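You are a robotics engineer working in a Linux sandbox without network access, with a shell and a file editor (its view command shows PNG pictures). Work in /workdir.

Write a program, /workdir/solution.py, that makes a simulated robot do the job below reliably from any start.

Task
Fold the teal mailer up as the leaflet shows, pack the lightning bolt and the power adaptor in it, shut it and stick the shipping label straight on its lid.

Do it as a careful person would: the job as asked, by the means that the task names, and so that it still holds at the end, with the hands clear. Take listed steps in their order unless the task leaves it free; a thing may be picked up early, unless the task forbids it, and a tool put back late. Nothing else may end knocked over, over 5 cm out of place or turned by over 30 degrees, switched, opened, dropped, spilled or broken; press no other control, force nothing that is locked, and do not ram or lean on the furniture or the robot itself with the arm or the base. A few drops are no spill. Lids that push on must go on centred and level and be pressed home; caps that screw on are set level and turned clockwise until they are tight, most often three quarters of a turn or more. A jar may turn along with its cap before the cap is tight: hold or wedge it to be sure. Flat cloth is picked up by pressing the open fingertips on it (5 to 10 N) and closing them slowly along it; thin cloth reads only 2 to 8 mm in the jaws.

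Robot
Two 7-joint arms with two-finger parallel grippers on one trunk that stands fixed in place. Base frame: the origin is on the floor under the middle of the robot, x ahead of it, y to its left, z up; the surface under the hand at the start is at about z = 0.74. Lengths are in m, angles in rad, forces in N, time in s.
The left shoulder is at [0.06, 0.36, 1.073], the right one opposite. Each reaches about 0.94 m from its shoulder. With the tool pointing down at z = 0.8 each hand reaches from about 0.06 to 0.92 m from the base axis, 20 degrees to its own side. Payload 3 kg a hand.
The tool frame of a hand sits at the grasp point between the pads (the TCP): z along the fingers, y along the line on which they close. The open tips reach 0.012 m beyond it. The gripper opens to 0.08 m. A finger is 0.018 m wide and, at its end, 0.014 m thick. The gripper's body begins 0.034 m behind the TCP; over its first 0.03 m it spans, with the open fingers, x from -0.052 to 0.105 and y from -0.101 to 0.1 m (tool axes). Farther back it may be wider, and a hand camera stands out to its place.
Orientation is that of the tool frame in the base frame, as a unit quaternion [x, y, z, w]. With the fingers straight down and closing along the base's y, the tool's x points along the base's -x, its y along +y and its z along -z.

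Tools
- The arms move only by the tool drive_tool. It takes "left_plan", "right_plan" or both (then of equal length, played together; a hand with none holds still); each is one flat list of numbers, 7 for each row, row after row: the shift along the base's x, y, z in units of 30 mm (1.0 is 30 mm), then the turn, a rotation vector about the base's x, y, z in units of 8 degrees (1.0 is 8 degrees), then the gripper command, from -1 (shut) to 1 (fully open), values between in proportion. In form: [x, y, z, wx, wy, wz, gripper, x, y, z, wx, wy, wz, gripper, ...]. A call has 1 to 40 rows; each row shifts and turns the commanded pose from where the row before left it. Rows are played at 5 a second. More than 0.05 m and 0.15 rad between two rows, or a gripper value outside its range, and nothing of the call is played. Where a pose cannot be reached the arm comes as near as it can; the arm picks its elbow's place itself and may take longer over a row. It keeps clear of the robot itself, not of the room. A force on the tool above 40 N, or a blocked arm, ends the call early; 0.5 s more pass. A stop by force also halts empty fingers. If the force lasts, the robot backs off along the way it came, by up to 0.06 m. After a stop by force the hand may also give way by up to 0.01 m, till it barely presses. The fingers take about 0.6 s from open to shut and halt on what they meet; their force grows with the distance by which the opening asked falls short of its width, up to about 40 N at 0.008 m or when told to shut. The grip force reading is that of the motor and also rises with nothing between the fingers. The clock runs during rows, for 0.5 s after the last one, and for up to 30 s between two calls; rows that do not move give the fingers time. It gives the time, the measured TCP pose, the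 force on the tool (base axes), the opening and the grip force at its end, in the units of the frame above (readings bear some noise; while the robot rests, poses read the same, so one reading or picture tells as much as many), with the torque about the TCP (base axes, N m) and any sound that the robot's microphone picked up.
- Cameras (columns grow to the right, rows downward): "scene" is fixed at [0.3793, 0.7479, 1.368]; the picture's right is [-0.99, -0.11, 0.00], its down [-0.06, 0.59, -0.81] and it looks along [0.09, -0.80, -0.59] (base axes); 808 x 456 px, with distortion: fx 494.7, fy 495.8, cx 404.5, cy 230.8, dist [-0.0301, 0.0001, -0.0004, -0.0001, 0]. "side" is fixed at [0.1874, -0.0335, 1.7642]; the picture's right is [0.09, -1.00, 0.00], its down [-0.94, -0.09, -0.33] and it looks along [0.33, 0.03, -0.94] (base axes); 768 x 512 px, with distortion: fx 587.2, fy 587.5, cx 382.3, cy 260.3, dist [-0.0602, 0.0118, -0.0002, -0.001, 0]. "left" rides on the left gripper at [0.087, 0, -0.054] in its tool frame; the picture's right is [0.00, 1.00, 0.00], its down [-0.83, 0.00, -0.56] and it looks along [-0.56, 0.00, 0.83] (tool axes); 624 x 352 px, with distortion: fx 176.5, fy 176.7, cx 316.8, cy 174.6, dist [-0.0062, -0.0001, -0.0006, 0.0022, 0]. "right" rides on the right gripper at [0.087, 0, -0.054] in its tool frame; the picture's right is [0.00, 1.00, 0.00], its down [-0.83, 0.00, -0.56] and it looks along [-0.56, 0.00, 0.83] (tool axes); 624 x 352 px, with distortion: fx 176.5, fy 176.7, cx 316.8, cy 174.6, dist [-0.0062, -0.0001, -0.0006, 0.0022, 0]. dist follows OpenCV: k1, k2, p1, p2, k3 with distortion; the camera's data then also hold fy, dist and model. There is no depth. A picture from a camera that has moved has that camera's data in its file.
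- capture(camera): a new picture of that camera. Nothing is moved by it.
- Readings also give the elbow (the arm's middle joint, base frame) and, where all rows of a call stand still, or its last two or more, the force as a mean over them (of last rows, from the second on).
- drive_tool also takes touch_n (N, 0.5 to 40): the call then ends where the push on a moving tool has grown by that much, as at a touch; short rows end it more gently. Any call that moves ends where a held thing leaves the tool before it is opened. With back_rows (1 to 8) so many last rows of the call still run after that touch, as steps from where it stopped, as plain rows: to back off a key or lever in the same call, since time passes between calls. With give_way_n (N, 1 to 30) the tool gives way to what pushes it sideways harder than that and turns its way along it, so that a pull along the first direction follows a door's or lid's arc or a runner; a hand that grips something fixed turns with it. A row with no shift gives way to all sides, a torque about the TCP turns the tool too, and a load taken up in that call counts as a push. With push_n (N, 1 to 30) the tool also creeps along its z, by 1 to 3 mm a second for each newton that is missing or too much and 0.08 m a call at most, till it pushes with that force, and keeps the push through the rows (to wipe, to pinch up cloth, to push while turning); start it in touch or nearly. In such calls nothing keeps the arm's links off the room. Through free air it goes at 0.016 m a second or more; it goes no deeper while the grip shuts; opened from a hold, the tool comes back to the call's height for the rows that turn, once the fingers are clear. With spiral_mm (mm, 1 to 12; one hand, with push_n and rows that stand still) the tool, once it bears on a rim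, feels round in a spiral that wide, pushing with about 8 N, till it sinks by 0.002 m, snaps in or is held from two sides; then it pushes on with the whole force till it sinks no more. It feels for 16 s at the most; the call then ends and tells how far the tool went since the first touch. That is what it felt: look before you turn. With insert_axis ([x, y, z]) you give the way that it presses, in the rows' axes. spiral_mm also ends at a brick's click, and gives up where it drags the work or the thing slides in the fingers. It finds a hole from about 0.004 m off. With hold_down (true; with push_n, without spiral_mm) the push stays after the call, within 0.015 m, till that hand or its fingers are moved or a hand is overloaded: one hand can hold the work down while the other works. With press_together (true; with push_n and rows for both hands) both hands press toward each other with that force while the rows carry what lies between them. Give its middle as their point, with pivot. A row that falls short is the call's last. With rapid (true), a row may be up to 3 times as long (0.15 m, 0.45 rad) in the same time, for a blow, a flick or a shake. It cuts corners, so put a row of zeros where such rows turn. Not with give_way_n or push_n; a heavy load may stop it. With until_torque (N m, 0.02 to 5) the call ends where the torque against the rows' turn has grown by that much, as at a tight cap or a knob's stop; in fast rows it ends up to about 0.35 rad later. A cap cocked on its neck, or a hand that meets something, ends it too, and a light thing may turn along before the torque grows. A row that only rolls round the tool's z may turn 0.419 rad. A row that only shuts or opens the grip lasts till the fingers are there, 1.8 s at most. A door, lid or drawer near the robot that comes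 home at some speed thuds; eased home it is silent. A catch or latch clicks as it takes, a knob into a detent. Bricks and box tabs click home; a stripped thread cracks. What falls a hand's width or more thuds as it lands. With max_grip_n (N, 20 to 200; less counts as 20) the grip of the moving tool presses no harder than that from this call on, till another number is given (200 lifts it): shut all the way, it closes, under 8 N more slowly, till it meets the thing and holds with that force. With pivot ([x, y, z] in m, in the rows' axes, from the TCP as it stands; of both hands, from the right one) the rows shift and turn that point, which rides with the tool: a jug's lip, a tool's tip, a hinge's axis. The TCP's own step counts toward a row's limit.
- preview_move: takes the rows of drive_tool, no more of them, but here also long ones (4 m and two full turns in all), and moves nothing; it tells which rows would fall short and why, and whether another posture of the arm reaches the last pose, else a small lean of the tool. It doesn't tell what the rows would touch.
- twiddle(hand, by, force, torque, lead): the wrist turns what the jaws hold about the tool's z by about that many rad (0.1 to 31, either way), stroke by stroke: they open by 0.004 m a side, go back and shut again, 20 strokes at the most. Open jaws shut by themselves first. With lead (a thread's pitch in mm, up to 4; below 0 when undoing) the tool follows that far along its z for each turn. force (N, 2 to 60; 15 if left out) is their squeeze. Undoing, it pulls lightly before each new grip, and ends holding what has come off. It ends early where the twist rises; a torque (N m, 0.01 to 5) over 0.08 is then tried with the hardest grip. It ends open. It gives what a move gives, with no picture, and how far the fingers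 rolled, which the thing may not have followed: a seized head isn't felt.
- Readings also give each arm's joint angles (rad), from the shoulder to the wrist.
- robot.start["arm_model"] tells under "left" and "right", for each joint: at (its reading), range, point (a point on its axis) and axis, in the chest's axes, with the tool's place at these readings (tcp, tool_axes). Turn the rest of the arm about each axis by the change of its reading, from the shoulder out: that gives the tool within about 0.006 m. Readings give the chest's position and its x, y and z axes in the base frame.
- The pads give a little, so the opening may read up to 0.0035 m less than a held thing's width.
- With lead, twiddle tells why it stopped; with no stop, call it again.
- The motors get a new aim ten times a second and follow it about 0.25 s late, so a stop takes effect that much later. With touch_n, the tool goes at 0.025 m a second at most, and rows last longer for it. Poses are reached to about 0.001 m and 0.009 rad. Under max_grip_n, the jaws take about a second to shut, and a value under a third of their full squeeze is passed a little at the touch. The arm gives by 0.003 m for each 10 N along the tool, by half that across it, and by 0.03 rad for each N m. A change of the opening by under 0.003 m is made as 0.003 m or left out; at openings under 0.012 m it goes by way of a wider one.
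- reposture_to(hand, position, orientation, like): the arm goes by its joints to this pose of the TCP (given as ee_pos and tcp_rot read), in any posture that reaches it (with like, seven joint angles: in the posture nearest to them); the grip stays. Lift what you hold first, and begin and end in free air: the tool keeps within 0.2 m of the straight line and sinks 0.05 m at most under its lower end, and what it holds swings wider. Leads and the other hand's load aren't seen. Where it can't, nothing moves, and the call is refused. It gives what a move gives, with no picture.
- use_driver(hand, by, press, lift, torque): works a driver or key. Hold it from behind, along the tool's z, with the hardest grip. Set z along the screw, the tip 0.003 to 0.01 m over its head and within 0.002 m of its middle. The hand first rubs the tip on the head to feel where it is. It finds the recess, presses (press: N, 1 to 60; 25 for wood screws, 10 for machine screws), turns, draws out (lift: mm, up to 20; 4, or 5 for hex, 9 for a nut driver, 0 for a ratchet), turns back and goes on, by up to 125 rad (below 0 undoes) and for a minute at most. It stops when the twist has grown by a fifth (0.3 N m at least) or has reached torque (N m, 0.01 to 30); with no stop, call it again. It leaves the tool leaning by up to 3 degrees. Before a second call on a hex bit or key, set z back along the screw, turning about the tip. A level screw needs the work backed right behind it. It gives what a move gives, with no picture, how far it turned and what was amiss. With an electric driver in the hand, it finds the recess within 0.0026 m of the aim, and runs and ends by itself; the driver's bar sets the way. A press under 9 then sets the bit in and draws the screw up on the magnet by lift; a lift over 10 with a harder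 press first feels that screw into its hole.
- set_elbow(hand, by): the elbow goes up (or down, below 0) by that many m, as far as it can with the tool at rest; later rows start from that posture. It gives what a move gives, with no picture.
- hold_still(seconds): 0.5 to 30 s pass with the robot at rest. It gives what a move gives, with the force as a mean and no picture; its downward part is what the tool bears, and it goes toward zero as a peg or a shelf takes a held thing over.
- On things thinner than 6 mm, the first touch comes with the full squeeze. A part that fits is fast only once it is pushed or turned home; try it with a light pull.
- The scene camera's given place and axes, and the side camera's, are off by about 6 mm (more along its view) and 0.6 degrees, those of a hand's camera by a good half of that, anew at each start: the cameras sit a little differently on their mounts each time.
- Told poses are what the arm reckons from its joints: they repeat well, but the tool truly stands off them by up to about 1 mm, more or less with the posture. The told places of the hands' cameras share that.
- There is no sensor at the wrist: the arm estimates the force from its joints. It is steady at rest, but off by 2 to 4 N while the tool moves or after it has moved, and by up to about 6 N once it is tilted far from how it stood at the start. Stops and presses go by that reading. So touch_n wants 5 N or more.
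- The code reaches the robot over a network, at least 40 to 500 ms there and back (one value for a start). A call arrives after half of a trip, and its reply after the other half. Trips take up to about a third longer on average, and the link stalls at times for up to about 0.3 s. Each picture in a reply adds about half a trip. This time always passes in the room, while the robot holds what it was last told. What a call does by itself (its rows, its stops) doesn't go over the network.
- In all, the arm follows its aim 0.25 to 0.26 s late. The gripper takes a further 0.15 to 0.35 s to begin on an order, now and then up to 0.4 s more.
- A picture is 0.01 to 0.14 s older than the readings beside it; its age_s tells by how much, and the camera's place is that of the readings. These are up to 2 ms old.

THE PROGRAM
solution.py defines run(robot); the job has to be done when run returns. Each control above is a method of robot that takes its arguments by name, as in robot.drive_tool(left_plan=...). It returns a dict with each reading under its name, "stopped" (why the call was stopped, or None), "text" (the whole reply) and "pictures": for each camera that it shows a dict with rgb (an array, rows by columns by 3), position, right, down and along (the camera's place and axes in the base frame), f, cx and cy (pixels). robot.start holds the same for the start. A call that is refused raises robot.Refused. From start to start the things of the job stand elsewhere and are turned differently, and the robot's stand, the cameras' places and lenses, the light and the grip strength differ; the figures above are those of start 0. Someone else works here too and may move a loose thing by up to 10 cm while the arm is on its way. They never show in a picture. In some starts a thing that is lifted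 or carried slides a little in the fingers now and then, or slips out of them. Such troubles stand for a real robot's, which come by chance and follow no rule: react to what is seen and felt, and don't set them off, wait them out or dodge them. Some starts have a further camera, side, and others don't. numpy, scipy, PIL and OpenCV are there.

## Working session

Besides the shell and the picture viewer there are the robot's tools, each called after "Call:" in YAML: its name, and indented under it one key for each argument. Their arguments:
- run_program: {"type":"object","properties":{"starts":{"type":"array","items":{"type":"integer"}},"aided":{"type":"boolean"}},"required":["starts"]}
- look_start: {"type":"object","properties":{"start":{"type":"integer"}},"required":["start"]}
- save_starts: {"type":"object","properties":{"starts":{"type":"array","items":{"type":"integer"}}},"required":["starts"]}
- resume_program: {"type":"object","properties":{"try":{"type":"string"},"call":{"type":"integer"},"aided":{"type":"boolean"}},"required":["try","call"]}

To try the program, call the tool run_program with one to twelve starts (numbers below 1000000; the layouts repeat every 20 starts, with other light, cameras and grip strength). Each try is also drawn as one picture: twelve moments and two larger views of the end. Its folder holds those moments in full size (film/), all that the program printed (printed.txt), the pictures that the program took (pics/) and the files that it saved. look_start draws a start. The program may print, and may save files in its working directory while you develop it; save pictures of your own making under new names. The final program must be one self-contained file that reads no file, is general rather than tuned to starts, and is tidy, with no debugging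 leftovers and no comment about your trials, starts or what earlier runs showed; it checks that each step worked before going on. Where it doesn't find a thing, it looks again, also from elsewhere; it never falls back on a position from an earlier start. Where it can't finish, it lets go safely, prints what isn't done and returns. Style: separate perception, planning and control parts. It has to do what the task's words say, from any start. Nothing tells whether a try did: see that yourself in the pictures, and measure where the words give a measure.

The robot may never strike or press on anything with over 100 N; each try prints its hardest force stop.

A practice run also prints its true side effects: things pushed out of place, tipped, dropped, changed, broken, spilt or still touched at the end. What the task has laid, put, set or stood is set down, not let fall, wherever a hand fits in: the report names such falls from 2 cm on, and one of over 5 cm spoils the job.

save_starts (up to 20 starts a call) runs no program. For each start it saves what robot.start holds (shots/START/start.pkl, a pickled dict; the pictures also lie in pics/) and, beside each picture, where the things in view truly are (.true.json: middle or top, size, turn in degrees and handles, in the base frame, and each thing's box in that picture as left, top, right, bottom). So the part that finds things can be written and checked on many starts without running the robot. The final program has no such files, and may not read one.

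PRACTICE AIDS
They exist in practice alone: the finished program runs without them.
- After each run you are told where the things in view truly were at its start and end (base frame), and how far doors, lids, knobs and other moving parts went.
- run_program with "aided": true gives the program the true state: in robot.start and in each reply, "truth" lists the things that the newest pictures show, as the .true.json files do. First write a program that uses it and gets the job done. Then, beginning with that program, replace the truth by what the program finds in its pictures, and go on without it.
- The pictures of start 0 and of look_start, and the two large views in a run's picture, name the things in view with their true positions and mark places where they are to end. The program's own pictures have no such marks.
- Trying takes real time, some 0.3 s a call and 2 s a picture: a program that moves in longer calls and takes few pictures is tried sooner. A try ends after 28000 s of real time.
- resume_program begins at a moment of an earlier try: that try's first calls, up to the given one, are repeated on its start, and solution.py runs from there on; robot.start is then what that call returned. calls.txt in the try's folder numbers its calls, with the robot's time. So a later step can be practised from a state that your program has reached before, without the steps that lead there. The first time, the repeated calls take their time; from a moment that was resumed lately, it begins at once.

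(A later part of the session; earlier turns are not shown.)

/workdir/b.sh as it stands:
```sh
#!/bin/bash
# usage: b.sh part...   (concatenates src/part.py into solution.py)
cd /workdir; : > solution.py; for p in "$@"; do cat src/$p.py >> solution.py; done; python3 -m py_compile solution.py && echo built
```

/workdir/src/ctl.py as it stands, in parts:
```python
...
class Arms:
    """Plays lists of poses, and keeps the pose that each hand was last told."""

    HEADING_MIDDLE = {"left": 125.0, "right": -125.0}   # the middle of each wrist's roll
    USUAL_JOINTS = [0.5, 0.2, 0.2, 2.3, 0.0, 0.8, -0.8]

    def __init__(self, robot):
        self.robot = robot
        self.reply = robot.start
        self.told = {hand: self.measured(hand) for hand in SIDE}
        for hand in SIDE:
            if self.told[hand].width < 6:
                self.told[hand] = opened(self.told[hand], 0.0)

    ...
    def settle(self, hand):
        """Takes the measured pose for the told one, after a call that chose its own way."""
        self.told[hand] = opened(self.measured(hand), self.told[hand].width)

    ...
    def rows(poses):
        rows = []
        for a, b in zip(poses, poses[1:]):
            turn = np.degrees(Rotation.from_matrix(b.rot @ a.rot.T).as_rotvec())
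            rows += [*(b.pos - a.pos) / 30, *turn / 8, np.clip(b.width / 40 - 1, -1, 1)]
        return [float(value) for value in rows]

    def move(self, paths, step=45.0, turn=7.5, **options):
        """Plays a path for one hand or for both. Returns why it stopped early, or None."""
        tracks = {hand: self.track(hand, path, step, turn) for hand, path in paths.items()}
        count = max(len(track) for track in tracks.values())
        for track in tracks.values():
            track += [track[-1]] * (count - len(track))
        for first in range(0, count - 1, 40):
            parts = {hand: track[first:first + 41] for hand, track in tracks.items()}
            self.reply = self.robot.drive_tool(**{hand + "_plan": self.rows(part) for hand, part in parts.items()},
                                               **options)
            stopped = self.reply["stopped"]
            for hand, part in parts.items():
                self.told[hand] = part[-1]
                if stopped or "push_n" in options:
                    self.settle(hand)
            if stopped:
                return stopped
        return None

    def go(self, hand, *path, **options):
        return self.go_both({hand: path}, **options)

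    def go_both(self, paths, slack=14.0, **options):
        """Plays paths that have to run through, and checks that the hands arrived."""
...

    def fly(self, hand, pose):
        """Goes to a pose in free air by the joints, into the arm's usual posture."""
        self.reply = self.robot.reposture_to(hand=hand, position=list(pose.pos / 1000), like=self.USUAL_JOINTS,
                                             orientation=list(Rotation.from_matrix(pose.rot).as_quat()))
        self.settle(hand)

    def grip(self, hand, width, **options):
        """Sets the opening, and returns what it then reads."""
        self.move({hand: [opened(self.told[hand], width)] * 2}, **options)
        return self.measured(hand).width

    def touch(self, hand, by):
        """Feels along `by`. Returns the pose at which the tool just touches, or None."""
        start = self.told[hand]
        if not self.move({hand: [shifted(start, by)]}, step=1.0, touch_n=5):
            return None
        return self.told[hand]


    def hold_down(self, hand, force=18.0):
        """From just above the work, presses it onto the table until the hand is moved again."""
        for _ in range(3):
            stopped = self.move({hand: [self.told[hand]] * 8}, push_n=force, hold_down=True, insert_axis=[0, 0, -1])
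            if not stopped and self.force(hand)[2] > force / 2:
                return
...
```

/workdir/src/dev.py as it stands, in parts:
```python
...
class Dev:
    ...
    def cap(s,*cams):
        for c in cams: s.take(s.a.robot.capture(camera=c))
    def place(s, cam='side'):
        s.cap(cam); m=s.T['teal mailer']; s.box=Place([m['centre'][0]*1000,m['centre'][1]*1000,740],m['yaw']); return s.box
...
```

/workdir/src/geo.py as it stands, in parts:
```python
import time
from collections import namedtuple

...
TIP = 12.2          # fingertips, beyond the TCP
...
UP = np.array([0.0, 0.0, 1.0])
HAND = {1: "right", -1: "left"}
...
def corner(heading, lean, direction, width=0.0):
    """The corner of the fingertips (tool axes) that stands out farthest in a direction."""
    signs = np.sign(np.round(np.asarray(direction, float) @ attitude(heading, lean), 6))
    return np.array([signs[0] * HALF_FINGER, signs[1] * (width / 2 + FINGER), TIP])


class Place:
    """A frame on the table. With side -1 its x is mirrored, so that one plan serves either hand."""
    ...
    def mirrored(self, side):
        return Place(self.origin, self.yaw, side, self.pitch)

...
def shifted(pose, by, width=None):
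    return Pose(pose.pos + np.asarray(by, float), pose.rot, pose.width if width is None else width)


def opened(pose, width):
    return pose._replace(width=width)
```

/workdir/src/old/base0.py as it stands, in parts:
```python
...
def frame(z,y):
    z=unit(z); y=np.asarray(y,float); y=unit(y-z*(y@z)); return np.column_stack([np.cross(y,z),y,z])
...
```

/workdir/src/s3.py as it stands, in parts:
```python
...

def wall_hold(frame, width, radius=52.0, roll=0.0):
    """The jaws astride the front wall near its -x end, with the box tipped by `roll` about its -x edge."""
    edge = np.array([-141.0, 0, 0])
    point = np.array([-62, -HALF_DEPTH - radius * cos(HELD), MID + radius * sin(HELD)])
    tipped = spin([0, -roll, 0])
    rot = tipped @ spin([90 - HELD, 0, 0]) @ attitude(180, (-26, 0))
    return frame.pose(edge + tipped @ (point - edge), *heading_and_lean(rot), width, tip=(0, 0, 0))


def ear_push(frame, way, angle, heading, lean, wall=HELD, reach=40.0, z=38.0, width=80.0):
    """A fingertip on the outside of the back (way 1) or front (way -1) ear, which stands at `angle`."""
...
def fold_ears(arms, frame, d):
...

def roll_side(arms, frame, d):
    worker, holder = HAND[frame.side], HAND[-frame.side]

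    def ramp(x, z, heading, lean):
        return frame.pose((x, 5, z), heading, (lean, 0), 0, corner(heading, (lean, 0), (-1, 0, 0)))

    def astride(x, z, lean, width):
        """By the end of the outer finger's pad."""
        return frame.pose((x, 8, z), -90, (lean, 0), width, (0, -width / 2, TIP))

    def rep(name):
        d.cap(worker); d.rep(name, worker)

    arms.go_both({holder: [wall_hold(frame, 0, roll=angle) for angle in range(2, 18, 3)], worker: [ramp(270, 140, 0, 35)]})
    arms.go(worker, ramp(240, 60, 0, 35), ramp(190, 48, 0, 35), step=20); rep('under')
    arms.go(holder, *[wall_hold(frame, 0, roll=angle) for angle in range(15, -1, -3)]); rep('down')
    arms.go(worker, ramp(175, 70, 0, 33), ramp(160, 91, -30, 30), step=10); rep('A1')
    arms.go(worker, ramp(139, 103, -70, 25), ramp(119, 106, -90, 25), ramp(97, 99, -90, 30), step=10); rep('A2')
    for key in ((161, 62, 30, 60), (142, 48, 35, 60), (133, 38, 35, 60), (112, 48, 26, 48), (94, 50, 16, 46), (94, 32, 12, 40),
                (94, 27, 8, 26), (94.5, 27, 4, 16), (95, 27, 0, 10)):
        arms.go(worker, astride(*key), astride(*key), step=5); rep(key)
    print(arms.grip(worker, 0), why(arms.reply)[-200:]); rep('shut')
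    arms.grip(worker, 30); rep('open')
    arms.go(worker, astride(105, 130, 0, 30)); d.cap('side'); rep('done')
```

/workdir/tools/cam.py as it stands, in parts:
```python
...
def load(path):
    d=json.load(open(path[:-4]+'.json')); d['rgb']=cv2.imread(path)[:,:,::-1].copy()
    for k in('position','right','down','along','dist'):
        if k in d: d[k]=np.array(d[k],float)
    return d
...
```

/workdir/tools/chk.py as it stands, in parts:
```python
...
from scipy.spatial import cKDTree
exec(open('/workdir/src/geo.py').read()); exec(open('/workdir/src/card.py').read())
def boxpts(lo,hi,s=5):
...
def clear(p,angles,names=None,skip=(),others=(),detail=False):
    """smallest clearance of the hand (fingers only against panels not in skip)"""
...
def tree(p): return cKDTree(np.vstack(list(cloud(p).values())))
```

```bash
cd /workdir && python3 - <<'E'
s=open('src/ctl.py').read()
s=s.replace('''    USUAL_JOINTS = [0.5, 0.2, 0.2, 2.3, 0.0, 0.8, -0.8]
''','''    ELBOW_UP = [0.5, 0.2, 0.2, 2.3, 0.0, 0.8, -0.8]
    ELBOW_OUT = [0.0, 0.7, 0.9, 2.6, -1.6, 0.9, 0.3]     # lets the tool lean toward the robot
''')
s=s.replace('''        self.reply = robot.start
''','''        self.reply = robot.start
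        self.clicks = 0
''')
old=s[s.index('    def move(self'):s.index('    def go(self')]
new='''    def move(self, paths, step=45.0, turn=7.5, loose=False, **options):
        """Plays a path for one hand or for both, and returns why it stopped early, or None.

        With `loose`, the jaws only guide the work, so the path goes on when they lose touch with it."""
        tracks = {hand: self.track(hand, path, step, turn) for hand, path in paths.items()}
        count = max(len(track) for track in tracks.values())
        for track in tracks.values():
            track += [track[-1]] * (count - len(track))
        done = 0
        while done < count - 1:
            parts = {hand: [self.told[hand]] + track[done + 1:done + 41] for hand, track in tracks.items()}
            self.reply = self.robot.drive_tool(**{hand + "_plan": self.rows(part) for hand, part in parts.items()},
                                               **options)
            self.clicks += sum(line.count("click") for line in self.reply["text"].splitlines() if "heard" in line)
            stopped = self.reply["stopped"]
            for hand, part in parts.items():
                self.told[hand] = part[-1]
                if stopped or "push_n" in options:
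                    self.settle(hand)
            row = re.search(r"row (\\d+).*left the tool", stopped or "")
            if stopped and not (loose and row):
                return stopped
            done += max(1, int(row.group(1)) - 1) if stopped else 40
        return None

'''
s=s.replace(old,new)
s=s.replace('''    def fly(self, hand, pose):
        """Goes to a pose in free air by the joints, into the arm's usual posture."""
        self.reply = self.robot.reposture_to(hand=hand, position=list(pose.pos / 1000), like=self.USUAL_JOINTS,''','''    def fly(self, hand, pose, like=ELBOW_UP):
        """Goes to a pose in free air by the joints, into the posture nearest to `like`."""
        self.reply = self.robot.reposture_to(hand=hand, position=list(pose.pos / 1000), like=like,''')
s=s.replace('''        return self.told[hand]


    def hold_down''','''        return self.told[hand]

    def press(self, hand, force, rows=6, width=None, **options):
        """Pushes along the tool with a steady force, while the jaws go to `width`."""
        pose = self.told[hand] if width is None else opened(self.told[hand], width)
        return self.move({hand: [pose] * rows}, push_n=force, **options)

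    def hold_down''')
open('src/ctl.py','w').write(s)
g=open('src/geo.py').read()
g=g.replace('import time\n','import re\nimport time\n')
open('src/geo.py','w').write(g)

s=open('src/s3.py').read()
s=s.replace('''def wall_hold(frame, width, radius=52.0, roll=0.0):
    """The jaws astride the front wall near its -x end, with the box tipped by `roll` about its -x edge."""
    edge = np.array([-141.0, 0, 0])''','''def wall_hold(frame, width, radius=52.0, roll=0.0, edge=141.0):
    """The jaws astride the front wall near its -x end, with the box tipped by `roll` about the line x = -edge."""
    edge = np.array([-edge, 0, 0])''')
s=s[:s.index('def roll_side')]+'''def roll_side(arms, frame, edge, d):
    worker, holder = HAND[frame.side], HAND[-frame.side]

    def ramp(x, z, heading, lean):
        return frame.pose((x, 5, z), heading, (lean, 0), 0, corner(heading, (lean, 0), (-1, 0, 0)))

    def astride(x, z, lean, width):
        """By the end of the outer finger's pad."""
        return frame.pose((x, 8, z), -90, (lean, 0), width, (0, -width / 2, TIP))

    def rep(name):
        d.cap(worker); d.rep(name, worker)

    tipping = [wall_hold(frame, 0, roll=angle, edge=edge) for angle in np.linspace(0, 17 if edge > 100 else 20, 7)]
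    arms.go_both({holder: tipping, worker: [ramp(270, 140, 0, 35)]})
    arms.go(worker, ramp(240, 60, 0, 35), ramp(190, 48, 0, 35), step=20); rep('under')
    arms.go(holder, *tipping[::-1])
    arms.go(worker, ramp(175, 70, 0, 33), ramp(160, 91, -30, 30), ramp(139, 103, -70, 25), ramp(119, 106, -90, 25),
            ramp(97, 99, -90, 30), step=10); rep('A2')
    keys = ((161, 62, 30, 60), (161, 62, 30, 60), (142, 48, 35, 60), (133, 38, 35, 60), (112, 48, 26, 48), (94, 50, 16, 46),
            (94, 32, 12, 40), (94, 27, 8, 26), (95, 27, 4, 17), (96.5, 26, 0, 15))
    arms.go(worker, *[astride(*key) for key in keys], step=5, loose=True); rep('rolled')
    arms.clicks = 0
    for force in (11, 14, 9, 16, 12):
        arms.press(worker, force, 8); d.rep('press', worker)
        arms.press(worker, force, 8, 0, max_grip_n=40); d.rep('shut', worker)
        arms.press(worker, 20)
        arms.press(worker, 22, 10, 16); d.rep('open', worker)
        if arms.clicks:
            break
    arms.press(worker, 27, 8, 22, max_grip_n=200); d.rep('home', worker)
    arms.go(worker, astride(105, 110, 0, 30)); rep('done')


def take_front_wall(arms, frame, d):
    holder = HAND[-frame.side]
    there = wall_hold(frame, 36)
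    above = shifted(there, -90 * there.rot[:, 2])
    arms.fly(holder, shifted(above, 60 * UP), arms.ELBOW_OUT)
    arms.go(holder, above, 20.0, there)
    print(arms.grip(holder, 0)); d.rep('holding', holder)


def leave_front_wall(arms, frame):
    holder = HAND[-frame.side]
    arms.grip(holder, 30)
    there = arms.told[holder]
    arms.go(holder, shifted(there, -60 * there.rot[:, 2]), shifted(there, frame.axes @ (-130, 0, 150)))
'''
open('src/s3.py','w').write(s)
E
cat > src/x4.py <<'E'

def main(a,d):
    box=Place([413,0,740],-89.3); d.box=box; arms=a
    F=box.mirrored(-1); a.told['right']=wall_hold(F,0); d.J=True
    roll_side(a,F,141,d)
    leave_front_wall(a,F)
    a.fly('right',box.pose((230,-60,200),0,width=80))
    a.go('left',F.pose((120,-20,200),-90,width=36))
    box=d.place(); print(box.origin,box.yaw); d.rep('free','left','right')
    take_front_wall(a,box,d)
    fold_ears(a,box,d)
    roll_side(a,box,95,d)
    leave_front_wall(a,box)
    a.go('right',box.pose((250,-60,220),-90)); d.cap('side','scene'); d.rep('end')
E
./b.sh geo card ctl dev s0 s2 s3 x4
```

```text
built
```

Call:
resume_program:
  try: "037_start16"
  call: 102
  aided: true

```text
start 16: the program ran to its end; ended at 407 s after 50 calls; force stops 3, the hardest at 40 N; side effects: order box front is still touched; order box right back ear is still touched; order box flap is still touched; picture: runs/046_start16/film.png
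truly, at the start (base frame, m): teal mailer middle [0.423, 0.002, 0.741], turned -82.0 degrees; lightning bolt middle [0.537, 0.267, 0.748], turned -145.0 degrees; teal mailer inside top [0.427, 0.002, 0.743], turned -82.0 degrees; power adaptor middle [0.549, 0.404, 0.751], turned 160.0 degrees; shipping label middle [0.602, -0.355, 0.815], turned -65.0 degrees; label feeder middle [0.637, -0.339, 0.777], turned -65.0 degrees; teal mailer left lid wing middle [0.582, 0.13, 0.741], turned to 0.0 degrees (shut 90.0, open 0.0); teal mailer right back ear middle [0.525, -0.1, 0.741], turned to 0.0 degrees (shut 90.0, open 0.0); teal mailer right inner wall middle [0.45, -0.191, 0.741], turned to 0.0 degrees (shut 90.0, open 0.0); teal mailer right wall top middle [0.445, -0.157, 0.741], turned to 0.0 degrees (shut 90.0, open 0.0); teal mailer left back ear middle [0.493, 0.127, 0.741], turned to 0.0 degrees (shut 90.0, open 0.0); teal mailer right lid wing middle [0.611, -0.079, 0.741], turned to 0.0 degrees (shut 90.0, open 0.0); teal mailer right outer wall middle [0.44, -0.122, 0.741], turned to -0.0 degrees (shut 90.0, open 0.0); teal mailer left inner wall middle [0.397, 0.194, 0.741], turned to 0.0 degrees (shut 90.0, open 0.0); pink neon reel middle [0.875, 0.38, 0.758], turned 12.0 degrees; teal mailer left wall top middle [0.401, 0.16, 0.741], turned to 0.0 degrees (shut 90.0, open 0.0)
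truly, at the end (base frame, m): teal mailer middle [0.427, 0.018, 0.743], turned -80.0 degrees; lightning bolt middle [0.537, 0.267, 0.748], turned -145.0 degrees; teal mailer inside top [0.431, 0.019, 0.745], turned -80.0 degrees; power adaptor middle [0.549, 0.404, 0.751], turned 160.0 degrees; shipping label middle [0.602, -0.355, 0.815], turned -65.0 degrees; teal mailer left front ear middle [0.378, 0.101, 0.774], turned to 89.5 degrees (shut 90.0, open 0.0); teal mailer right outer wall middle [0.449, -0.105, 0.745], turned to 0.2 degrees (shut 90.0, open 0.0); teal mailer right wall top middle [0.455, -0.139, 0.746], turned to 1.1 degrees (shut 90.0, open 0.0); teal mailer right front ear middle [0.41, -0.081, 0.777], turned to 78.8 degrees (shut 90.0, open 0.0); teal mailer front wall middle [0.369, 0.008, 0.775], turned to 86.4 degrees (shut 90.0, open 0.0); teal mailer right inner wall middle [0.461, -0.173, 0.748], turned to 1.1 degrees (shut 90.0, open 0.0); teal mailer left wall top middle [0.411, 0.108, 0.805], turned to 87.5 degrees (shut 90.0, open 0.0); teal mailer left inner wall middle [0.412, 0.104, 0.775], turned to 91.9 degrees (shut 90.0, open 0.0); teal mailer right back ear middle [0.475, -0.063, 0.775], turned to 93.4 degrees (shut 90.0, open 0.0); teal mailer left outer wall middle [0.411, 0.111, 0.774], turned to 89.5 degrees (shut 90.0, open 0.0); teal mailer right lid wing middle [0.505, -0.073, 0.863], turned to 0.0 degrees (shut 90.0, open 0.0)
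truly, parts that move: teal mailer left lid wing turns from 90 (shut) to 0 (open) degrees: 0 at the start, -0.5 to 0.2 on the way, -0.4 at the end; teal mailer right back ear turns from 90 (shut) to 0 (open) degrees: 0 at the start, -1.4 to 101.8 on the way, 93.4 at the end; teal mailer right inner wall turns from 90 (shut) to 0 (open) degrees: 0 at the start, 0 to 4.8 on the way, 1.1 at the end; teal mailer right wall top turns from 90 (shut) to 0 (open) degrees: 0 at the start, 0 to 9 on the way, 1.1 at the end; teal mailer left back ear turns from 90 (shut) to 0 (open) degrees: 0 at the start, 0 to 90.6 on the way, 89.5 at the end; teal mailer right lid wing turns from 90 (shut) to 0 (open) degrees: 0 at the start, 0 to 0 on the way, 0 at the end; teal mailer right outer wall turns from 90 (shut) to 0 (open) degrees: -0 at the start, -0 to 2.5 on the way, 0.2 at the end; teal mailer left inner wall turns from 90 (shut) to 0 (open) degrees: 0 at the start, 0 to 112.7 on the way, 91.9 at the end
box[ 1. -0.  2.] -90/0 bw=83 fw=85 lbe=90 lfe=90 liw=108 low=90 lwt=72
355 open: l[-87.2   9.8  31.7] w16.1 F[-2.6 -3.1 23.3] J[ 2.8 -0.6 -2.4  2.4 -1.1  0.5  1.4] box[ 1. -0.  2.] -90/0 <heard: click, click> bw=84 fw=85 lbe=90 lfe=90 liw=94 low=90 lwt=87
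358 home: l[-87.1   9.8  31.5] w22.1 F[-0.6 -3.  28.1] J[ 2.8 -0.6 -2.4  2.4 -1.1  0.5  1.4] box[ 1. -0.  2.] -90/0 bw=85 fw=85 lbe=90 lfe=90 liw=91 low=90 lwt=89
359 done: l[-91.9   8.1 112.3] w29.9 F[ 0.6  0.6 -0.2] J[ 2.4 -0.5 -1.9  2.5 -0.9  0.7  1.3] box[ 1. -0.  2.] -89/0 fw=86 lbe=90 lfe=90 liw=92 low=90 lwt=88 l=2
[415.   0. 740.] -91.0
373 free: l[-121.2  -25.8  202.7] w36.9 F[-0.3  0.5  0.2] J[ 1.8 -0.6 -1.3  2.6 -0.8  0.9  1.2] r[231.7 -55.5 211.9] w29.6 F[-1.  -0.3  1.4] J[ 0.4 -0.5 -0.   2.9 -0.   0.7 -1.2] box[0. 0. 1.] -91/0 fw=88 lbe=90 lfe=90 liw=92 low=90 lwt=88 l=3
2.9
382 holding: l[-62.3 -60.8  52.6] w2.9 F[0.2 0.7 2.7] J[ 0.2  0.4  0.2  2.7 -0.8 -0.4 -0.4] box[0. 0. 4.] -91/2 bw=88 fw=88 lbe=90 lfe=90 liw=92 low=90 lwt=88 l=4
392 dwell: r[ 66.3 -75.9  50.5] w80.0 F[-1.3  1.6  0. ] J[ 0.6  0.3  0.2  2.7 -0.2  0.2 -0.6] box[ 1. -1.  4.] -91/2 bw=88 fw=88 lbe=90 lfe=90 liw=92 low=90 lwt=88 rfe=145
399 30: r[173.   67.5  46.3] w79.8 F[2.8 0.3 0.3] J[ 0.4  0.4  0.   2.4  2.6  0.4 -2.8] box[0. 0. 4.] -91/3 fw=88 lbe=90 lfe=90 liw=92 low=90 lwt=88 rbe=33
402 70: r[162.5  19.9  40.5] w79.8 F[ 1.7 -0.2  1.9] J[ 1.3  0.5 -0.7  2.5  2.8  0.3 -2. ] box[ 0. -1.  4.] -91/3 fw=88 lbe=90 lfe=90 liw=92 low=90 lwt=88 rbe=69 rfe=84
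404 100: r[138.9  12.9  39.3] w79.8 F[ 2.  -0.2 -0.3] J[ 1.3  0.5 -0.5  2.3  2.7  0.  -1.6] box[-0.  1.  4.] -91/3 fw=88 lfe=90 liw=92 low=90 lwt=88 rbe=102 rfe=84
TROUBLE a move was stopped: stopped in row 5 (right hand): the arm was blocked; the commanded pose is now the measured one
left_joint angles: [0.283, 0.429, 0.176, 2.744, -0.764, -0.422, -0.356] | right_joint angles: [0.724, 0.541, 0.024, 2.15, 2.512, -0.316, -1.574] | right joints allow a turn about the tool's z of: [4.014, -2.793] | the right forearm leant on something, up to 39 N | hardest press of base, trunk or arm so far: 34 N | stops so far: 4, the hardest at 40 N | stopped in row 5 (right hand): the arm was blocked; the commanded pose is now the measured one
407 trouble: l[-68.4 -58.9  54.4] w4.7 F[-4.8 -0.5  2.2] J[ 0.3  0.4  0.2  2.7 -0.8 -0.4 -0.4] r[121.7  27.8  46.3] w79.8 F[-1.1 -2.   0.9] J[ 0.7  0.5  0.   2.1  2.5 -0.3 -1.6] box[-18.  12.   4.] -80/1 fw=86 lfe=90 liw=92 low=90 lwt=88 rbe=93 rfe=79
```

```bash
cd /workdir && head -9 runs/046_start16/printed.txt | cut -c1-230; python3 - <<'E'
import pickle,numpy as np
np.set_printoptions(precision=2,suppress=True,linewidth=200)
for run,h,rng in (('037_start16','left',slice(0,22)),('046_start16','right',slice(-16,None)),('046_start16','left',slice(0,20))):
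    L=pickle.load(open(f'runs/{run}/log.pkl','rb'))
    print(run,h)
    for n,k,r in L[rng]:
        print(' ',n[:6],round(r['clock']),np.array(r[h+'_ee_pos'])*1000//1,np.array(r[h+'_joint angles']),np.array(r[h+'_elbow']),(r.get('stopped') or '')[:70])
E
cat tools/ik.py; cat tools/chk.py
```

```text
286 under: l[-204.     5.4   53.2] w0.0 F[0.2 1.  1.2] J[ 2.5 -0.4 -2.2  2.7  1.3  0.2 -2.6] box[ 7. -1. 43.] -89/16 bw=81 fw=85 lbe=83 lfe=83 row=2 rwt=9
295 A2: l[-115.6    6.1  103.7] w0.0 F[0.1 2.4 2.1] J[ 2.5 -0.4 -1.9  2.7  1.   0.1 -0.5] box[0. 0. 2.] -89/0 fw=85 lbe=88 lfe=89 liw=4 low=85 lwt=5 l=3
304 rolled: l[-87.8   8.4  40.7] w15.3 F[ 3.2 -0.6  4.8] J[ 2.9 -0.6 -2.4  2.5 -1.   0.5  1.3] box[0. 0. 2.] -89/0 bw=81 fw=85 lbe=90 lfe=90 liw=103 low=90 lwt=68
306 press: l[-88.5   8.2  39.4] w15.1 F[ 1.2 -0.7  0.4] J[ 2.9 -0.6 -2.4  2.5 -1.   0.5  1.3] box[-1.  0.  2.] -89/0 bw=81 fw=85 lbe=89 lfe=89 liw=105 low=89 lwt=67
309 shut: l[-89.4   9.   38.2] w8.8 F[-3.8 -1.8 12.9] J[ 2.9 -0.6 -2.4  2.5 -1.   0.5  1.3] box[ 1. -0.  2.] -90/0 bw=82 fw=85 lbe=90 lfe=90 liw=113 low=90 lwt=67
314 open: l[-87.7   8.3  33.3] w16.1 F[-2.3 -4.2 24. ] J[ 2.9 -0.6 -2.4  2.4 -1.   0.5  1.4] box[0. 0. 2.] -89/0 bw=82 fw=85 lbe=90 lfe=89 liw=99 low=90 lwt=74
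317 press: l[-87.8   8.4  33.3] w16.1 F[-0.2 -0.7 15.1] J[ 2.8 -0.6 -2.4  2.4 -1.1  0.5  1.4] box[0. 0. 2.] -89/0 bw=82 fw=85 lbe=89 lfe=89 liw=98 low=89 lwt=74
318 shut: l[-89.3   8.7  33.9] w8.8 F[-4.6  0.8  5.4] J[ 2.8 -0.6 -2.4  2.4 -1.   0.5  1.4] box[ 1. -0.  2.] -89/0 bw=82 fw=85 lbe=90 lfe=90 liw=112 low=90 lwt=68
324 open: l[-88.4   9.1  33.7] w15.9 F[-4.5 -2.8 22.6] J[ 2.8 -0.6 -2.4  2.4 -1.1  0.5  1.4] box[ 1. -0.  2.] -90/0 bw=82 fw=85 lbe=90 lfe=91 liw=107 low=90 lwt=69
037_start16 left
  start 234 [409. 202. 873.] [-0.29 -0.1   0.75  2.78  0.17  0.43 -1.26] [0.1  0.31 1.39] 
  drive_ 237 [284. 116. 790.] [ 0.04  0.21  0.58  2.85 -0.81  0.17 -0.15] [0.19 0.31 1.37] 
  drive_ 241 [336.  65. 790.] [ 0.07  0.34  0.6   2.64 -0.73  0.29 -0.21] [0.23 0.3  1.35] 
  hold_s 245 [336.  65. 790.] [ 0.06  0.34  0.6   2.64 -0.73  0.29 -0.21] [0.23 0.3  1.35] 
  drive_ 249 [537. 156. 791.] [-0.54  0.72  0.93  2.28  1.61  0.03 -2.71] [0.3  0.43 1.28] 
  drive_ 252 [478. 173. 786.] [-0.04  0.41  0.41  2.41  2.73  0.28 -3.02] [0.26 0.33 1.33] 
  drive_ 255 [430. 162. 780.] [ 1.31  0.47 -0.64  2.48  2.85  0.24 -2.04] [0.16 0.18 1.32] 
  drive_ 257 [424. 139. 778.] [ 1.25  0.51 -0.51  2.35  2.73  0.02 -1.69] [0.17 0.17 1.31] 
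  drive_ 260 [443. 111. 784.] [ 0.49  0.6   0.26  2.05  2.5  -0.44 -1.66] [0.27 0.23 1.29] 
  hold_s 265 [443. 111. 784.] [ 0.48  0.6   0.26  2.06  2.51 -0.44 -1.66] [0.27 0.23 1.29] 
  drive_ 269 [448.  90. 797.] [ 1.68  0.66 -0.97  2.37  1.03  0.66 -0.09] [0.1  0.12 1.29] 
  drive_ 272 [447.  90. 797.] [ 1.68  0.66 -0.96  2.37  1.03  0.66 -0.1 ] [0.1  0.12 1.29] 
  drive_ 274 [428.  90. 785.] [ 1.73  0.67 -0.76  2.46  1.54  0.13 -0.39] [0.08 0.11 1.28] 
  drive_ 276 [428.  90. 785.] [ 1.73  0.67 -0.76  2.46  1.54  0.13 -0.39] [0.08 0.11 1.28] 
  drive_ 279 [435. 210. 862.] [ 2.03  0.39 -1.42  2.73  0.97  0.34 -0.26] [0.07 0.21 1.36] 
  drive_ 283 [415. 305. 891.] [ 2.32  0.18 -2.35  2.77  1.07  0.87 -2.48] [0.1  0.32 1.39] 
  drive_ 285 [415. 305. 891.] [ 2.32  0.18 -2.35  2.77  1.07  0.87 -2.47] [0.1  0.32 1.39] 
  drive_ 287 [415. 305. 891.] [ 2.32  0.18 -2.35  2.77  1.07  0.87 -2.47] [0.1  0.32 1.39] 
  drive_ 290 [415. 305. 891.] [ 2.32  0.18 -2.35  2.77  1.07  0.87 -2.47] [0.1  0.32 1.39] 
  drive_ 293 [415. 305. 891.] [ 2.32  0.18 -2.35  2.77  1.07  0.87 -2.47] [0.1  0.32 1.39] 
  drive_ 295 [415. 305. 891.] [ 2.32  0.18 -2.35  2.77  1.07  0.87 -2.47] [0.1  0.32 1.39] 
  drive_ 297 [415. 305. 891.] [ 2.32  0.18 -2.35  2.77  1.07  0.87 -2.47] [0.1  0.32 1.39] 
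046_start16 right
  drive_ 359 [352. -63. 794.] [-0.88  1.13  1.11  2.6  -1.94  0.53  0.23] [ 0.31 -0.55  1.17] 
  drive_ 362 [352. -63. 794.] [-0.88  1.13  1.11  2.6  -1.94  0.53  0.23] [ 0.31 -0.55  1.17] 
  drive_ 366 [ 354. -193.  945.] [-1.57  0.13  1.71  2.55 -2.53 -0.55  1.16] [ 0.14 -0.39  1.39] 
  repost 370 [ 355. -231.  951.] [ 0.42 -0.52 -0.01  2.92 -0.01  0.74 -1.16] [-0.02 -0.4   1.39] 
  drive_ 373 [ 355. -231.  951.] [ 0.42 -0.52 -0.01  2.92 -0.01  0.74 -1.16] [-0.02 -0.4   1.39] 
  repost 378 [ 355. -231.  951.] [ 0.42 -0.52 -0.01  2.92 -0.01  0.74 -1.16] [-0.02 -0.4   1.39] 
  drive_ 380 [ 355. -231.  951.] [ 0.42 -0.52 -0.01  2.92 -0.01  0.74 -1.16] [-0.02 -0.4   1.39] 
  drive_ 382 [ 355. -231.  951.] [ 0.42 -0.52 -0.01  2.92 -0.01  0.74 -1.16] [-0.02 -0.4   1.39] 
  drive_ 384 [ 285. -117.  791.] [ 0.62  0.15  0.13  2.9  -0.24  0.09 -0.57] [ 0.16 -0.28  1.37] 
  drive_ 388 [338. -66. 790.] [ 0.6   0.26  0.17  2.68 -0.22  0.2  -0.58] [ 0.19 -0.26  1.36] 
  hold_s 392 [338. -65. 790.] [ 0.6   0.27  0.17  2.68 -0.22  0.2  -0.59] [ 0.19 -0.26  1.36] 
  drive_ 396 [ 538. -157.  791.] [ 0.28  0.45  0.09  2.31  1.78  0.47 -2.59] [ 0.26 -0.3   1.32] 
  drive_ 399 [ 479. -175.  786.] [ 0.37  0.37  0.05  2.44  2.6   0.36 -2.76] [ 0.24 -0.29  1.34] 
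  drive_ 402 [ 432. -163.  780.] [ 1.32  0.47 -0.66  2.48  2.85  0.25 -2.03] [ 0.16 -0.18  1.32] 
  drive_ 404 [ 425. -140.  779.] [ 1.27  0.52 -0.52  2.35  2.7   0.02 -1.65] [ 0.16 -0.16  1.31] 
  drive_ 407 [ 440. -123.  786.] [ 0.72  0.54  0.02  2.15  2.51 -0.32 -1.57] [ 0.23 -0.2   1.3 ] stopped in row 5 (right hand): the arm was blocked; the commanded pose
046_start16 left
  start 279 [435. 210. 862.] [ 2.03  0.39 -1.42  2.73  0.97  0.34 -0.26] [0.07 0.2  1.36] 
  drive_ 284 [415. 283. 885.] [ 2.34  0.17 -2.29  2.77  1.12  0.83 -2.46] [0.1  0.32 1.39] 
  drive_ 286 [415. 204. 793.] [ 2.45 -0.43 -2.17  2.67  1.27  0.25 -2.59] [0.24 0.42 1.34] 
  drive_ 289 [415. 204. 793.] [ 2.45 -0.43 -2.17  2.67  1.27  0.25 -2.59] [0.24 0.42 1.34] 
  drive_ 295 [417. 115. 843.] [ 2.49 -0.35 -1.94  2.67  0.98  0.15 -0.46] [0.22 0.38 1.36] 
  drive_ 304 [420.  87. 780.] [ 2.85 -0.56 -2.36  2.45 -0.98  0.46  1.34] [0.28 0.37 1.31] 
  drive_ 306 [420.  88. 779.] [ 2.85 -0.56 -2.37  2.45 -0.98  0.46  1.34] [0.28 0.37 1.31] stopped in row 1 (left hand): the held thing left the tool; the comman
  drive_ 309 [420.  89. 778.] [ 2.85 -0.56 -2.37  2.45 -0.98  0.46  1.34] [0.29 0.37 1.31] 
  drive_ 311 [421.  89. 778.] [ 2.85 -0.56 -2.37  2.45 -0.99  0.46  1.34] [0.29 0.37 1.31] 
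  drive_ 314 [420.  87. 773.] [ 2.87 -0.58 -2.38  2.44 -1.03  0.45  1.38] [0.29 0.37 1.3 ] 
  drive_ 317 [420.  87. 773.] [ 2.85 -0.59 -2.36  2.44 -1.05  0.46  1.4 ] [0.29 0.37 1.3 ] 
  drive_ 318 [420.  89. 773.] [ 2.84 -0.59 -2.36  2.44 -1.05  0.47  1.39] [0.29 0.37 1.3 ] stopped in row 1 (left hand): the force on the tool passed its limit a
  drive_ 321 [420.  89. 773.] [ 2.84 -0.59 -2.36  2.44 -1.05  0.47  1.39] [0.29 0.37 1.3 ] 
  drive_ 324 [421.  88. 773.] [ 2.84 -0.59 -2.36  2.44 -1.06  0.46  1.4 ] [0.29 0.37 1.3 ] 
  drive_ 327 [421.  88. 773.] [ 2.84 -0.59 -2.36  2.44 -1.06  0.46  1.4 ] [0.29 0.37 1.3 ] 
  drive_ 330 [420.  89. 774.] [ 2.84 -0.59 -2.36  2.44 -1.06  0.47  1.4 ] [0.29 0.37 1.3 ] 
  drive_ 332 [421.  89. 774.] [ 2.84 -0.59 -2.36  2.44 -1.06  0.47  1.4 ] [0.29 0.37 1.3 ] 
  drive_ 335 [421.  88. 773.] [ 2.83 -0.6  -2.36  2.44 -1.07  0.46  1.4 ] [0.29 0.37 1.3 ] 
  drive_ 338 [421.  88. 773.] [ 2.83 -0.6  -2.36  2.44 -1.07  0.46  1.4 ] [0.29 0.37 1.3 ] 
  drive_ 339 [421.  89. 773.] [ 2.83 -0.6  -2.35  2.44 -1.06  0.47  1.4 ] [0.29 0.37 1.3 ] stopped in row 1 (left hand): the force on the tool passed its limit a
import pickle,numpy as np
from scipy.spatial.transform import Rotation as R_
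from scipy.optimize import least_squares
_s=pickle.load(open('/workdir/shots/16/start.pkl','rb')); AM=_s['arm_model']; CH=np.array(_s['chest position'])
def fk(h,q):
    m=AM[h]; Rm=np.eye(3); t=np.zeros(3); pts=[]; axs=[]
    for i in range(7):
        p=np.array(m['point'][i]); ax=np.array(m['axis'][i]); ax=ax/np.linalg.norm(ax)
        pts.append(Rm@p+t+CH); axs.append(Rm@ax)
        r=R_.from_rotvec(ax*(q[i]-m['at'][i])).as_matrix()
        t=Rm@(p-r@p)+t; Rm=Rm@r
    return (Rm@np.array(m['tcp'])+t+CH)*1000, Rm@np.array(m['tool_axes']).T, np.array(pts)*1000, np.array(axs)
def ik(h,pose,q0,w=0.02,n=80):
    lo,hi=np.array(AM[h]['range']).T; q=np.array(q0,float)
    for it in range(n):
        p,r,pts,axs=fk(h,q); e=np.r_[(pose.pos-p)/300,R_.from_matrix(pose.rot@r.T).as_rotvec()]
        if np.abs(e).max()<2e-4: break
        J=np.vstack([np.cross(axs,(p-pts)/300).T,axs.T])
        free=np.ones(7,bool)
        for _ in range(3):
            Jf=J*free; dq=Jf.T@np.linalg.solve(Jf@Jf.T+w*w*np.eye(6),e)
            bad=((q<=lo)&(dq<0))|((q>=hi)&(dq>0))
            if not bad.any(): break
            free&=~bad
        q=np.clip(q+dq/max(1,np.abs(dq).max()/0.3),lo,hi)
    return q,np.abs(e).max()
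def sols(h,pose,N=60,seed=0):
    lo,hi=np.array(AM[h]['range']).T; rng=np.random.default_rng(seed); out=[]
    for _ in range(N):
        q0=rng.uniform([-1,-1,-1.5,1.5,-2.5,0,-3],[2,1.5,1.5,2.8,2.5,2,2]); q,e=ik(h,pose,q0)
        if e<1e-3: out.append(q)
    return np.array(out)
def show(h,pose):
    S=sols(h,pose); rows=[]
    for q in S:
        el=fk(h,q)[2][3]; rows.append((np.degrees(np.arctan2(el[1]*(-1 if h=='right' else 1)-360,el[2]-1073)),q,el))
    last=None
    for a,q,el in sorted(rows,key=lambda r:r[0]):
        key=(int(a//15),q[5]>0,abs(q[4])>1.57)
        if key!=last: print(f'{a:5.0f}',np.round(q,2),el.round())
        last=key
import sys,numpy as np,cv2
from scipy.spatial import cKDTree
exec(open('/workdir/src/geo.py').read()); exec(open('/workdir/src/card.py').read())
def boxpts(lo,hi,s=5):
    g=[np.linspace(a,b,max(2,int(np.ceil((b-a)/s))+1)) for a,b in zip(lo,hi)]
    P=np.stack(np.meshgrid(*g,indexing='ij'),-1).reshape(-1,3)
    return P[((P==lo)|(P==hi)).any(1)]
def handparts(w):
    f=np.vstack([boxpts((-8.7,w/2,-5),(8.7,w/2+14,12.2),3),boxpts((-10.5,w/2+1,-34),(10.5,w/2+24,-8),4)]); 
    t=np.radians(np.arange(0,360,10)); cyl=np.array([[45*np.cos(a),45*np.sin(a),z] for a in t for z in np.arange(-105,-290,-8)])
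    return {'finger':np.vstack([f,f*[1,-1,1]]),'body':np.vstack([boxpts((-20,-101,-50),(20,101,-34)),boxpts((-32,-101,-100),(32,101,-55))]),
      'block':boxpts((-52,-18,-80),(-30,18,-44)),'cam':np.vstack([boxpts((75,-18,-84),(110,18,-47)),boxpts((30,-8,-84),(75,8,-68))]),
      'link':np.vstack([cyl,boxpts((-25,-90,-155),(25,90,-115),8)])}
def cloud(p): return {k:v@p.rot.T+p.pos for k,v in handparts(p.width).items()}
def panel_dist(P,name,placed):
    rot,sh=placed[name]; Q=(P-sh)@rot; poly=np.array(PANELS[name].outline,float)
    a=poly; b=np.roll(poly,-1,0); e=b-a; q=Q[:,None,:2]-a
    t=np.clip((q*e).sum(-1)/(e*e).sum(-1),0,1); d=np.linalg.norm(q-t[...,None]*e,axis=-1).min(1)
    y=Q[:,1:2]; x=Q[:,0:1]
    with np.errstate(all='ignore'): ins=(((a[:,1]>y)!=(b[:,1]>y))&(x<a[:,0]+(y-a[:,1])*e[:,0]/e[:,1])).sum(1)%2==1
    d[ins]=0
    return np.hypot(d,Q[:,2]-MID)-MID
def check(label,poses,angles,lim=12,shift=(0,0,0)):
    placed={k:(r,s+np.array(shift)) for k,(r,s) in fold(angles).items()}; C=[cloud(p) for p in poses]; out=[]
    for i,c in enumerate(C):
        for k,P in c.items():
            if P[:,2].min()<lim and k!='finger': out.append(f'{i}{k}/table {P[:,2].min():.0f}')
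            for n in PANELS:
                d=panel_dist(P,n,placed).min()
                if d<(lim if k!='finger' else 4): out.append(f'{i}{k}/{n} {d:.0f}')
    if len(C)==2:
        best=min((cKDTree(P).query(Q)[0].min(),k,l) for k,P in C[0].items() for l,Q in C[1].items())
        out.append(f'HH {best[1]}-{best[2]} {best[0]:.0f}')
    print(label,'; '.join(out))
def draw(views,path='/workdir/view/m.png',cols=3,az=-60,el=25,sc=1.0):
    ims=[]
    for poses,angles in views:
        row=[]
        for A,E in ((az,el),):
            r=np.array([-sin(A),cos(A),0]); f=-np.array([cos(A)*cos(E),sin(A)*cos(E),sin(E)]); u=np.cross(r,f)
            im=np.full((420,520,3),255,np.uint8); pr=lambda P:np.stack([260+sc*P@r,330-sc*P@u],-1).astype(np.int32)
            for n,(rot,sh) in fold(angles).items():
                P=np.array([[x,y,MID] for x,y in PANELS[n].outline])@rot.T+sh; cv2.polylines(im,[pr(P)],True,(130,130,0),2)
            for p,col in zip(poses,((0,0,220),(220,0,0))):
                for P in cloud(p).values():
                    for q in pr(P): 
                        if 0<=q[0]<520 and 0<=q[1]<420: im[q[1],q[0]]=col
            ims.append(im)
    while len(ims)%cols: ims.append(ims[0]*0)
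    cv2.imwrite(path,np.vstack([np.hstack(ims[i:i+cols]) for i in range(0,len(ims),cols)]))
O=Place([0,0,0],0); M=O.mirrored(-1)
_HP={}
def clear(p,angles,names=None,skip=(),others=(),detail=False):
    """smallest clearance of the hand (fingers only against panels not in skip)"""
    w=round(p.width)
    if w not in _HP:
        hp=handparts(w); _HP[w]={k:v[::3] if k!='finger' else v[::5] for k,v in hp.items()}
    placed=fold(angles); best=(99,'')
    for k,v in _HP[w].items():
        P=v@p.rot.T+p.pos
        if k!='finger': best=min(best,(P[:,2].min()-3,k+'/table'))
        for n in names or PANELS:
            if k=='finger' and n in skip: continue
            best=min(best,(panel_dist(P,n,placed).min(),k+'/'+n))
        for T in others: best=min(best,(T.query(P)[0].min()-25,k+'/hand'))
    return best if detail else best[0]
def tree(p): return cKDTree(np.vstack(list(cloud(p).values())))
```

```bash
cd /workdir && cat > /tmp/t.py <<'E'
exec(open('tools/chk.py').read()); exec(open('src/s3.py').read())
H=[tree(wall_hold(O,3))]
A0={'back':88,'front':88,'lid':3,'right front ear':84,'left outer':90,'left top':90,'left inner':90,'left front ear':90,'left back ear':90}
for ang in (90,105,120,135,148):
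    A=dict(A0); A['right back ear']=ang; best=[]
    for z in (36,42):
      for reach in (34,40):
        for h in (-110,-100,-90):
          for lx in (-5,5,15):
            for ly in (-30,-24,-18):
                p=ear_push(O,1,ang,h,(lx,ly),88,reach,z)
                c=clear(p,A,skip=('right back ear',),others=H,detail=True)
                best.append((round(c[0],1),c[1],z,reach,h,lx,ly))
    best.sort(reverse=True); print(ang,*best[:6],sep='\n   ')
E
time python3 /tmp/t.py
```

```text
90
   (np.float64(17.5), 'finger/right front ear', 42, 34, -100, 5, -30)
   (np.float64(17.4), 'cam/front', 42, 34, -110, -5, -30)
   (np.float64(15.5), 'finger/right front ear', 42, 34, -100, -5, -30)
   (np.float64(14.8), 'finger/right inner', 36, 34, -100, 5, -30)
   (np.float64(14.8), 'finger/right front ear', 42, 40, -110, 5, -24)
   (np.float64(14.6), 'finger/right front ear', 42, 40, -110, -5, -24)
105
   (np.float64(16.6), 'body/lid', 42, 34, -110, -5, -24)
   (np.float64(15.1), 'finger/right inner', 42, 34, -110, 5, -24)
   (np.float64(14.0), 'finger/right front ear', 42, 34, -110, -5, -30)
   (np.float64(13.1), 'finger/right front ear', 42, 40, -110, 5, -18)
   (np.float64(12.5), 'finger/right front ear', 42, 40, -110, -5, -18)
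   (np.float64(12.4), 'finger/right front ear', 36, 34, -110, -5, -24)
120
   (np.float64(16.6), 'body/right front ear', 42, 40, -110, -5, -18)
   (np.float64(14.8), 'finger/right front ear', 42, 34, -90, -5, -24)
   (np.float64(14.6), 'block/right wing', 42, 34, -100, -5, -18)
   (np.float64(14.4), 'finger/right front ear', 42, 40, -100, -5, -18)
   (np.float64(14.4), 'body/right front ear', 36, 34, -100, -5, -18)
   (np.float64(14.1), 'body/right front ear', 42, 34, -100, -5, -24)
135
   (np.float64(16.0), 'body/right front ear', 42, 34, -100, -5, -24)
   (np.float64(15.2), 'block/right wing', 42, 40, -90, -5, -24)
   (np.float64(14.3), 'body/right front ear', 42, 40, -110, -5, -18)
   (np.float64(14.2), 'body/right front ear', 42, 34, -90, -5, -30)
   (np.float64(13.7), 'block/right wing', 42, 40, -100, -5, -18)
   (np.float64(13.5), 'body/hand', 36, 40, -100, -5, -18)
148
   (np.float64(12.1), 'body/right front ear', 42, 40, -100, 5, -24)
   (np.float64(11.8), 'body/right front ear', 42, 34, -110, -5, -24)
   (np.float64(11.7), 'body/hand', 42, 40, -90, -5, -30)
   (np.float64(11.6), 'block/right wing', 42, 34, -100, -5, -24)
   (np.float64(11.4), 'body/hand', 36, 40, -90, -5, -30)
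   (np.float64(11.2), 'body/right front ear', 42, 40, -90, 5, -30)
real	0m14.701s
user	0m13.121s
sys	0m0.112s
```

```bash
cd /workdir && sed -n 4,19p runs/046_start16/printed.txt | sed 's/J\[[^]]*\]//' | cut -c1-200; python3 - <<'E'
import pickle,numpy as np
L=pickle.load(open(f'runs/046_start16/log.pkl','rb'))
for n,k,r in L[6:30]:
    print(' ',round(r['clock']),{a:b for a,b in k.items() if 'plan' not in a},round(r['left_grip_force'],1),' | '.join(l for l in r['text'].split('\n') if not l.startswith(('left','right','chest','clock')))[:300])
E
```

```text
306 press: l[-88.5   8.2  39.4] w15.1 F[ 1.2 -0.7  0.4]  box[-1.  0.  2.] -89/0 bw=81 fw=85 lbe=89 lfe=89 liw=105 low=89 lwt=67
309 shut: l[-89.4   9.   38.2] w8.8 F[-3.8 -1.8 12.9]  box[ 1. -0.  2.] -90/0 bw=82 fw=85 lbe=90 lfe=90 liw=113 low=90 lwt=67
314 open: l[-87.7   8.3  33.3] w16.1 F[-2.3 -4.2 24. ]  box[0. 0. 2.] -89/0 bw=82 fw=85 lbe=90 lfe=89 liw=99 low=90 lwt=74
317 press: l[-87.8   8.4  33.3] w16.1 F[-0.2 -0.7 15.1]  box[0. 0. 2.] -89/0 bw=82 fw=85 lbe=89 lfe=89 liw=98 low=89 lwt=74
318 shut: l[-89.3   8.7  33.9] w8.8 F[-4.6  0.8  5.4]  box[ 1. -0.  2.] -89/0 bw=82 fw=85 lbe=90 lfe=90 liw=112 low=90 lwt=68
324 open: l[-88.4   9.1  33.7] w15.9 F[-4.5 -2.8 22.6]  box[ 1. -0.  2.] -90/0 bw=82 fw=85 lbe=90 lfe=91 liw=107 low=90 lwt=69
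327 press: l[-88.5   9.2  33.9] w15.9 F[-2.9  0.2  8.4]  box[ 1. -0.  2.] -90/0 bw=82 fw=85 lbe=90 lfe=91 liw=108 low=90 lwt=69
330 shut: l[-89.1   9.   34. ] w8.8 F[-4.7 -0.6  7.5]  box[ 1. -0.  2.] -90/0 bw=82 fw=85 lbe=90 lfe=90 liw=110 low=90 lwt=70
335 open: l[-88.3   9.3  33.5] w15.9 F[-3.9 -0.3 21. ]  box[ 1. -0.  2.] -90/0 bw=82 fw=85 lbe=91 lfe=91 liw=110 low=90 lwt=69
338 press: l[-88.4   9.3  33.6] w15.9 F[-2.9  0.5 17.8]  box[ 1. -0.  2.] -90/0 bw=82 fw=85 lbe=91 lfe=91 liw=110 low=90 lwt=69
339 shut: l[-89.2   9.2  33.7] w8.8 F[-0.2 -1.  -0.6]  box[ 1. -0.  2.] -90/0 bw=83 fw=85 lbe=90 lfe=90 liw=110 low=90 lwt=71
345 open: l[-88.2   9.7  33.6] w15.9 F[-1.3 -2.6 22.1]  box[ 1. -0.  2.] -90/0 bw=83 fw=85 lbe=90 lfe=90 liw=109 low=90 lwt=69
348 press: l[-88.6   9.6  33.7] w15.9 F[-0.8 -3.4 11.6]  box[ 1. -0.  2.] -90/0 bw=83 fw=85 lbe=90 lfe=90 liw=109 low=90 lwt=69
349 shut: l[-89.1   9.3  33.6] w9.1 F[-1.  -0.5  2.7]  box[ 1. -0.  2.] -90/0 bw=83 fw=85 lbe=90 lfe=90 liw=108 low=90 lwt=72
355 open: l[-87.2   9.8  31.7] w16.1 F[-2.6 -3.1 23.3]  box[ 1. -0.  2.] -90/0 <heard: click, click> bw=84 fw=85 lbe=90 lfe=90 liw=94 low=90 lwt=87
358 home: l[-87.1   9.8  31.5] w22.1 F[-0.6 -3.  28.1]  box[ 1. -0.  2.] -90/0 bw=85 fw=85 lbe=90 lfe=90 liw=91 low=90 lwt=89
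  306 {'push_n': 11} 1.6 stopped in row 1 (left hand): the held thing left the tool; the commanded pose is now the measured one
  309 {'push_n': 11, 'max_grip_n': 40} 41.7 
  311 {'push_n': 20} 41.7 
  314 {'push_n': 22} 0.1 
  317 {'push_n': 14} 0.5 
  318 {'push_n': 14, 'max_grip_n': 40} 41.9 stops so far: 1, the hardest at 40 N | stopped in row 1 (left hand): the force on the tool passed its limit at 40 N (the readings are from after the stop); the commanded pose is now the measured one
  321 {'push_n': 20} 41.7 stops so far: 1, the hardest at 40 N
  324 {'push_n': 22} 0.0 stops so far: 1, the hardest at 40 N
  327 {'push_n': 9} 0.3 stops so far: 1, the hardest at 40 N
  330 {'push_n': 9, 'max_grip_n': 40} 41.8 stops so far: 1, the hardest at 40 N
  332 {'push_n': 20} 42.2 stops so far: 1, the hardest at 40 N
  335 {'push_n': 22} 0.1 stops so far: 1, the hardest at 40 N
  338 {'push_n': 16} 0.1 stops so far: 1, the hardest at 40 N
  339 {'push_n': 16, 'max_grip_n': 40} 41.8 stops so far: 2, the hardest at 40 N | stopped in row 1 (left hand): the force on the tool passed its limit at 40 N (the readings are from after the stop); the commanded pose is now the measured one
  342 {'push_n': 20} 41.6 stops so far: 2, the hardest at 40 N
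  345 {'push_n': 22} 0.2 stops so far: 2, the hardest at 40 N
  348 {'push_n': 12} 0.1 stops so far: 2, the hardest at 40 N
  349 {'push_n': 12, 'max_grip_n': 40} 42.3 stops so far: 3, the hardest at 40 N | stopped in row 1 (left hand): the force on the tool passed its limit at 40 N (the readings are from after the stop); the commanded pose is now the measured one
  351 {'push_n': 20} 42.2 stops so far: 3, the hardest at 40 N
  355 {'push_n': 22} 0.0 heard: click, click | stops so far: 3, the hardest at 40 N
  358 {'push_n': 27, 'max_grip_n': 200} 0.1 stops so far: 3, the hardest at 40 N
  359 {} 0.1 stops so far: 3, the hardest at 40 N
  362 {} 0.2 stops so far: 3, the hardest at 40 N
  366 {} 0.2 stops so far: 3, the hardest at 40 N
```

```bash
cd /workdir && cat > src/x4.py <<'E'

def main(a,d):
    box=Place([413,0,740],-89.3); d.box=box; arms=a
    F=box.mirrored(-1); a.told['right']=wall_hold(F,0); h='left'
    P=lambda z,w,x=89.5: F.pose((x,8,z),-90,width=w)
    def rep(n): d.rep(n,h); print('   ',a.reply['stopped'], round(a.reply['left_grip_force'],1),[round(d.ang(n),1) for n in ('left outer wall','left wall top','left inner wall')])
    a.told[h]=opened(a.told[h],16)
    a.move({h:[P(24,15)]},step=1); rep('down')
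    for w in (7.5,6.5,8):
        a.press(h,22,20,w); rep(w)
        if a.clicks: break
        a.press(h,22,8,15); rep('open')
        if a.clicks: break
        a.move({h:[P(24,15)]},step=1); rep('up')
    a.press(h,27,8,22); rep('more')
    a.move({h:[P(100,30)]}); d.cap(h); rep('up')
E
./b.sh geo card ctl dev s0 s2 s3 x4
```

```text
built
```

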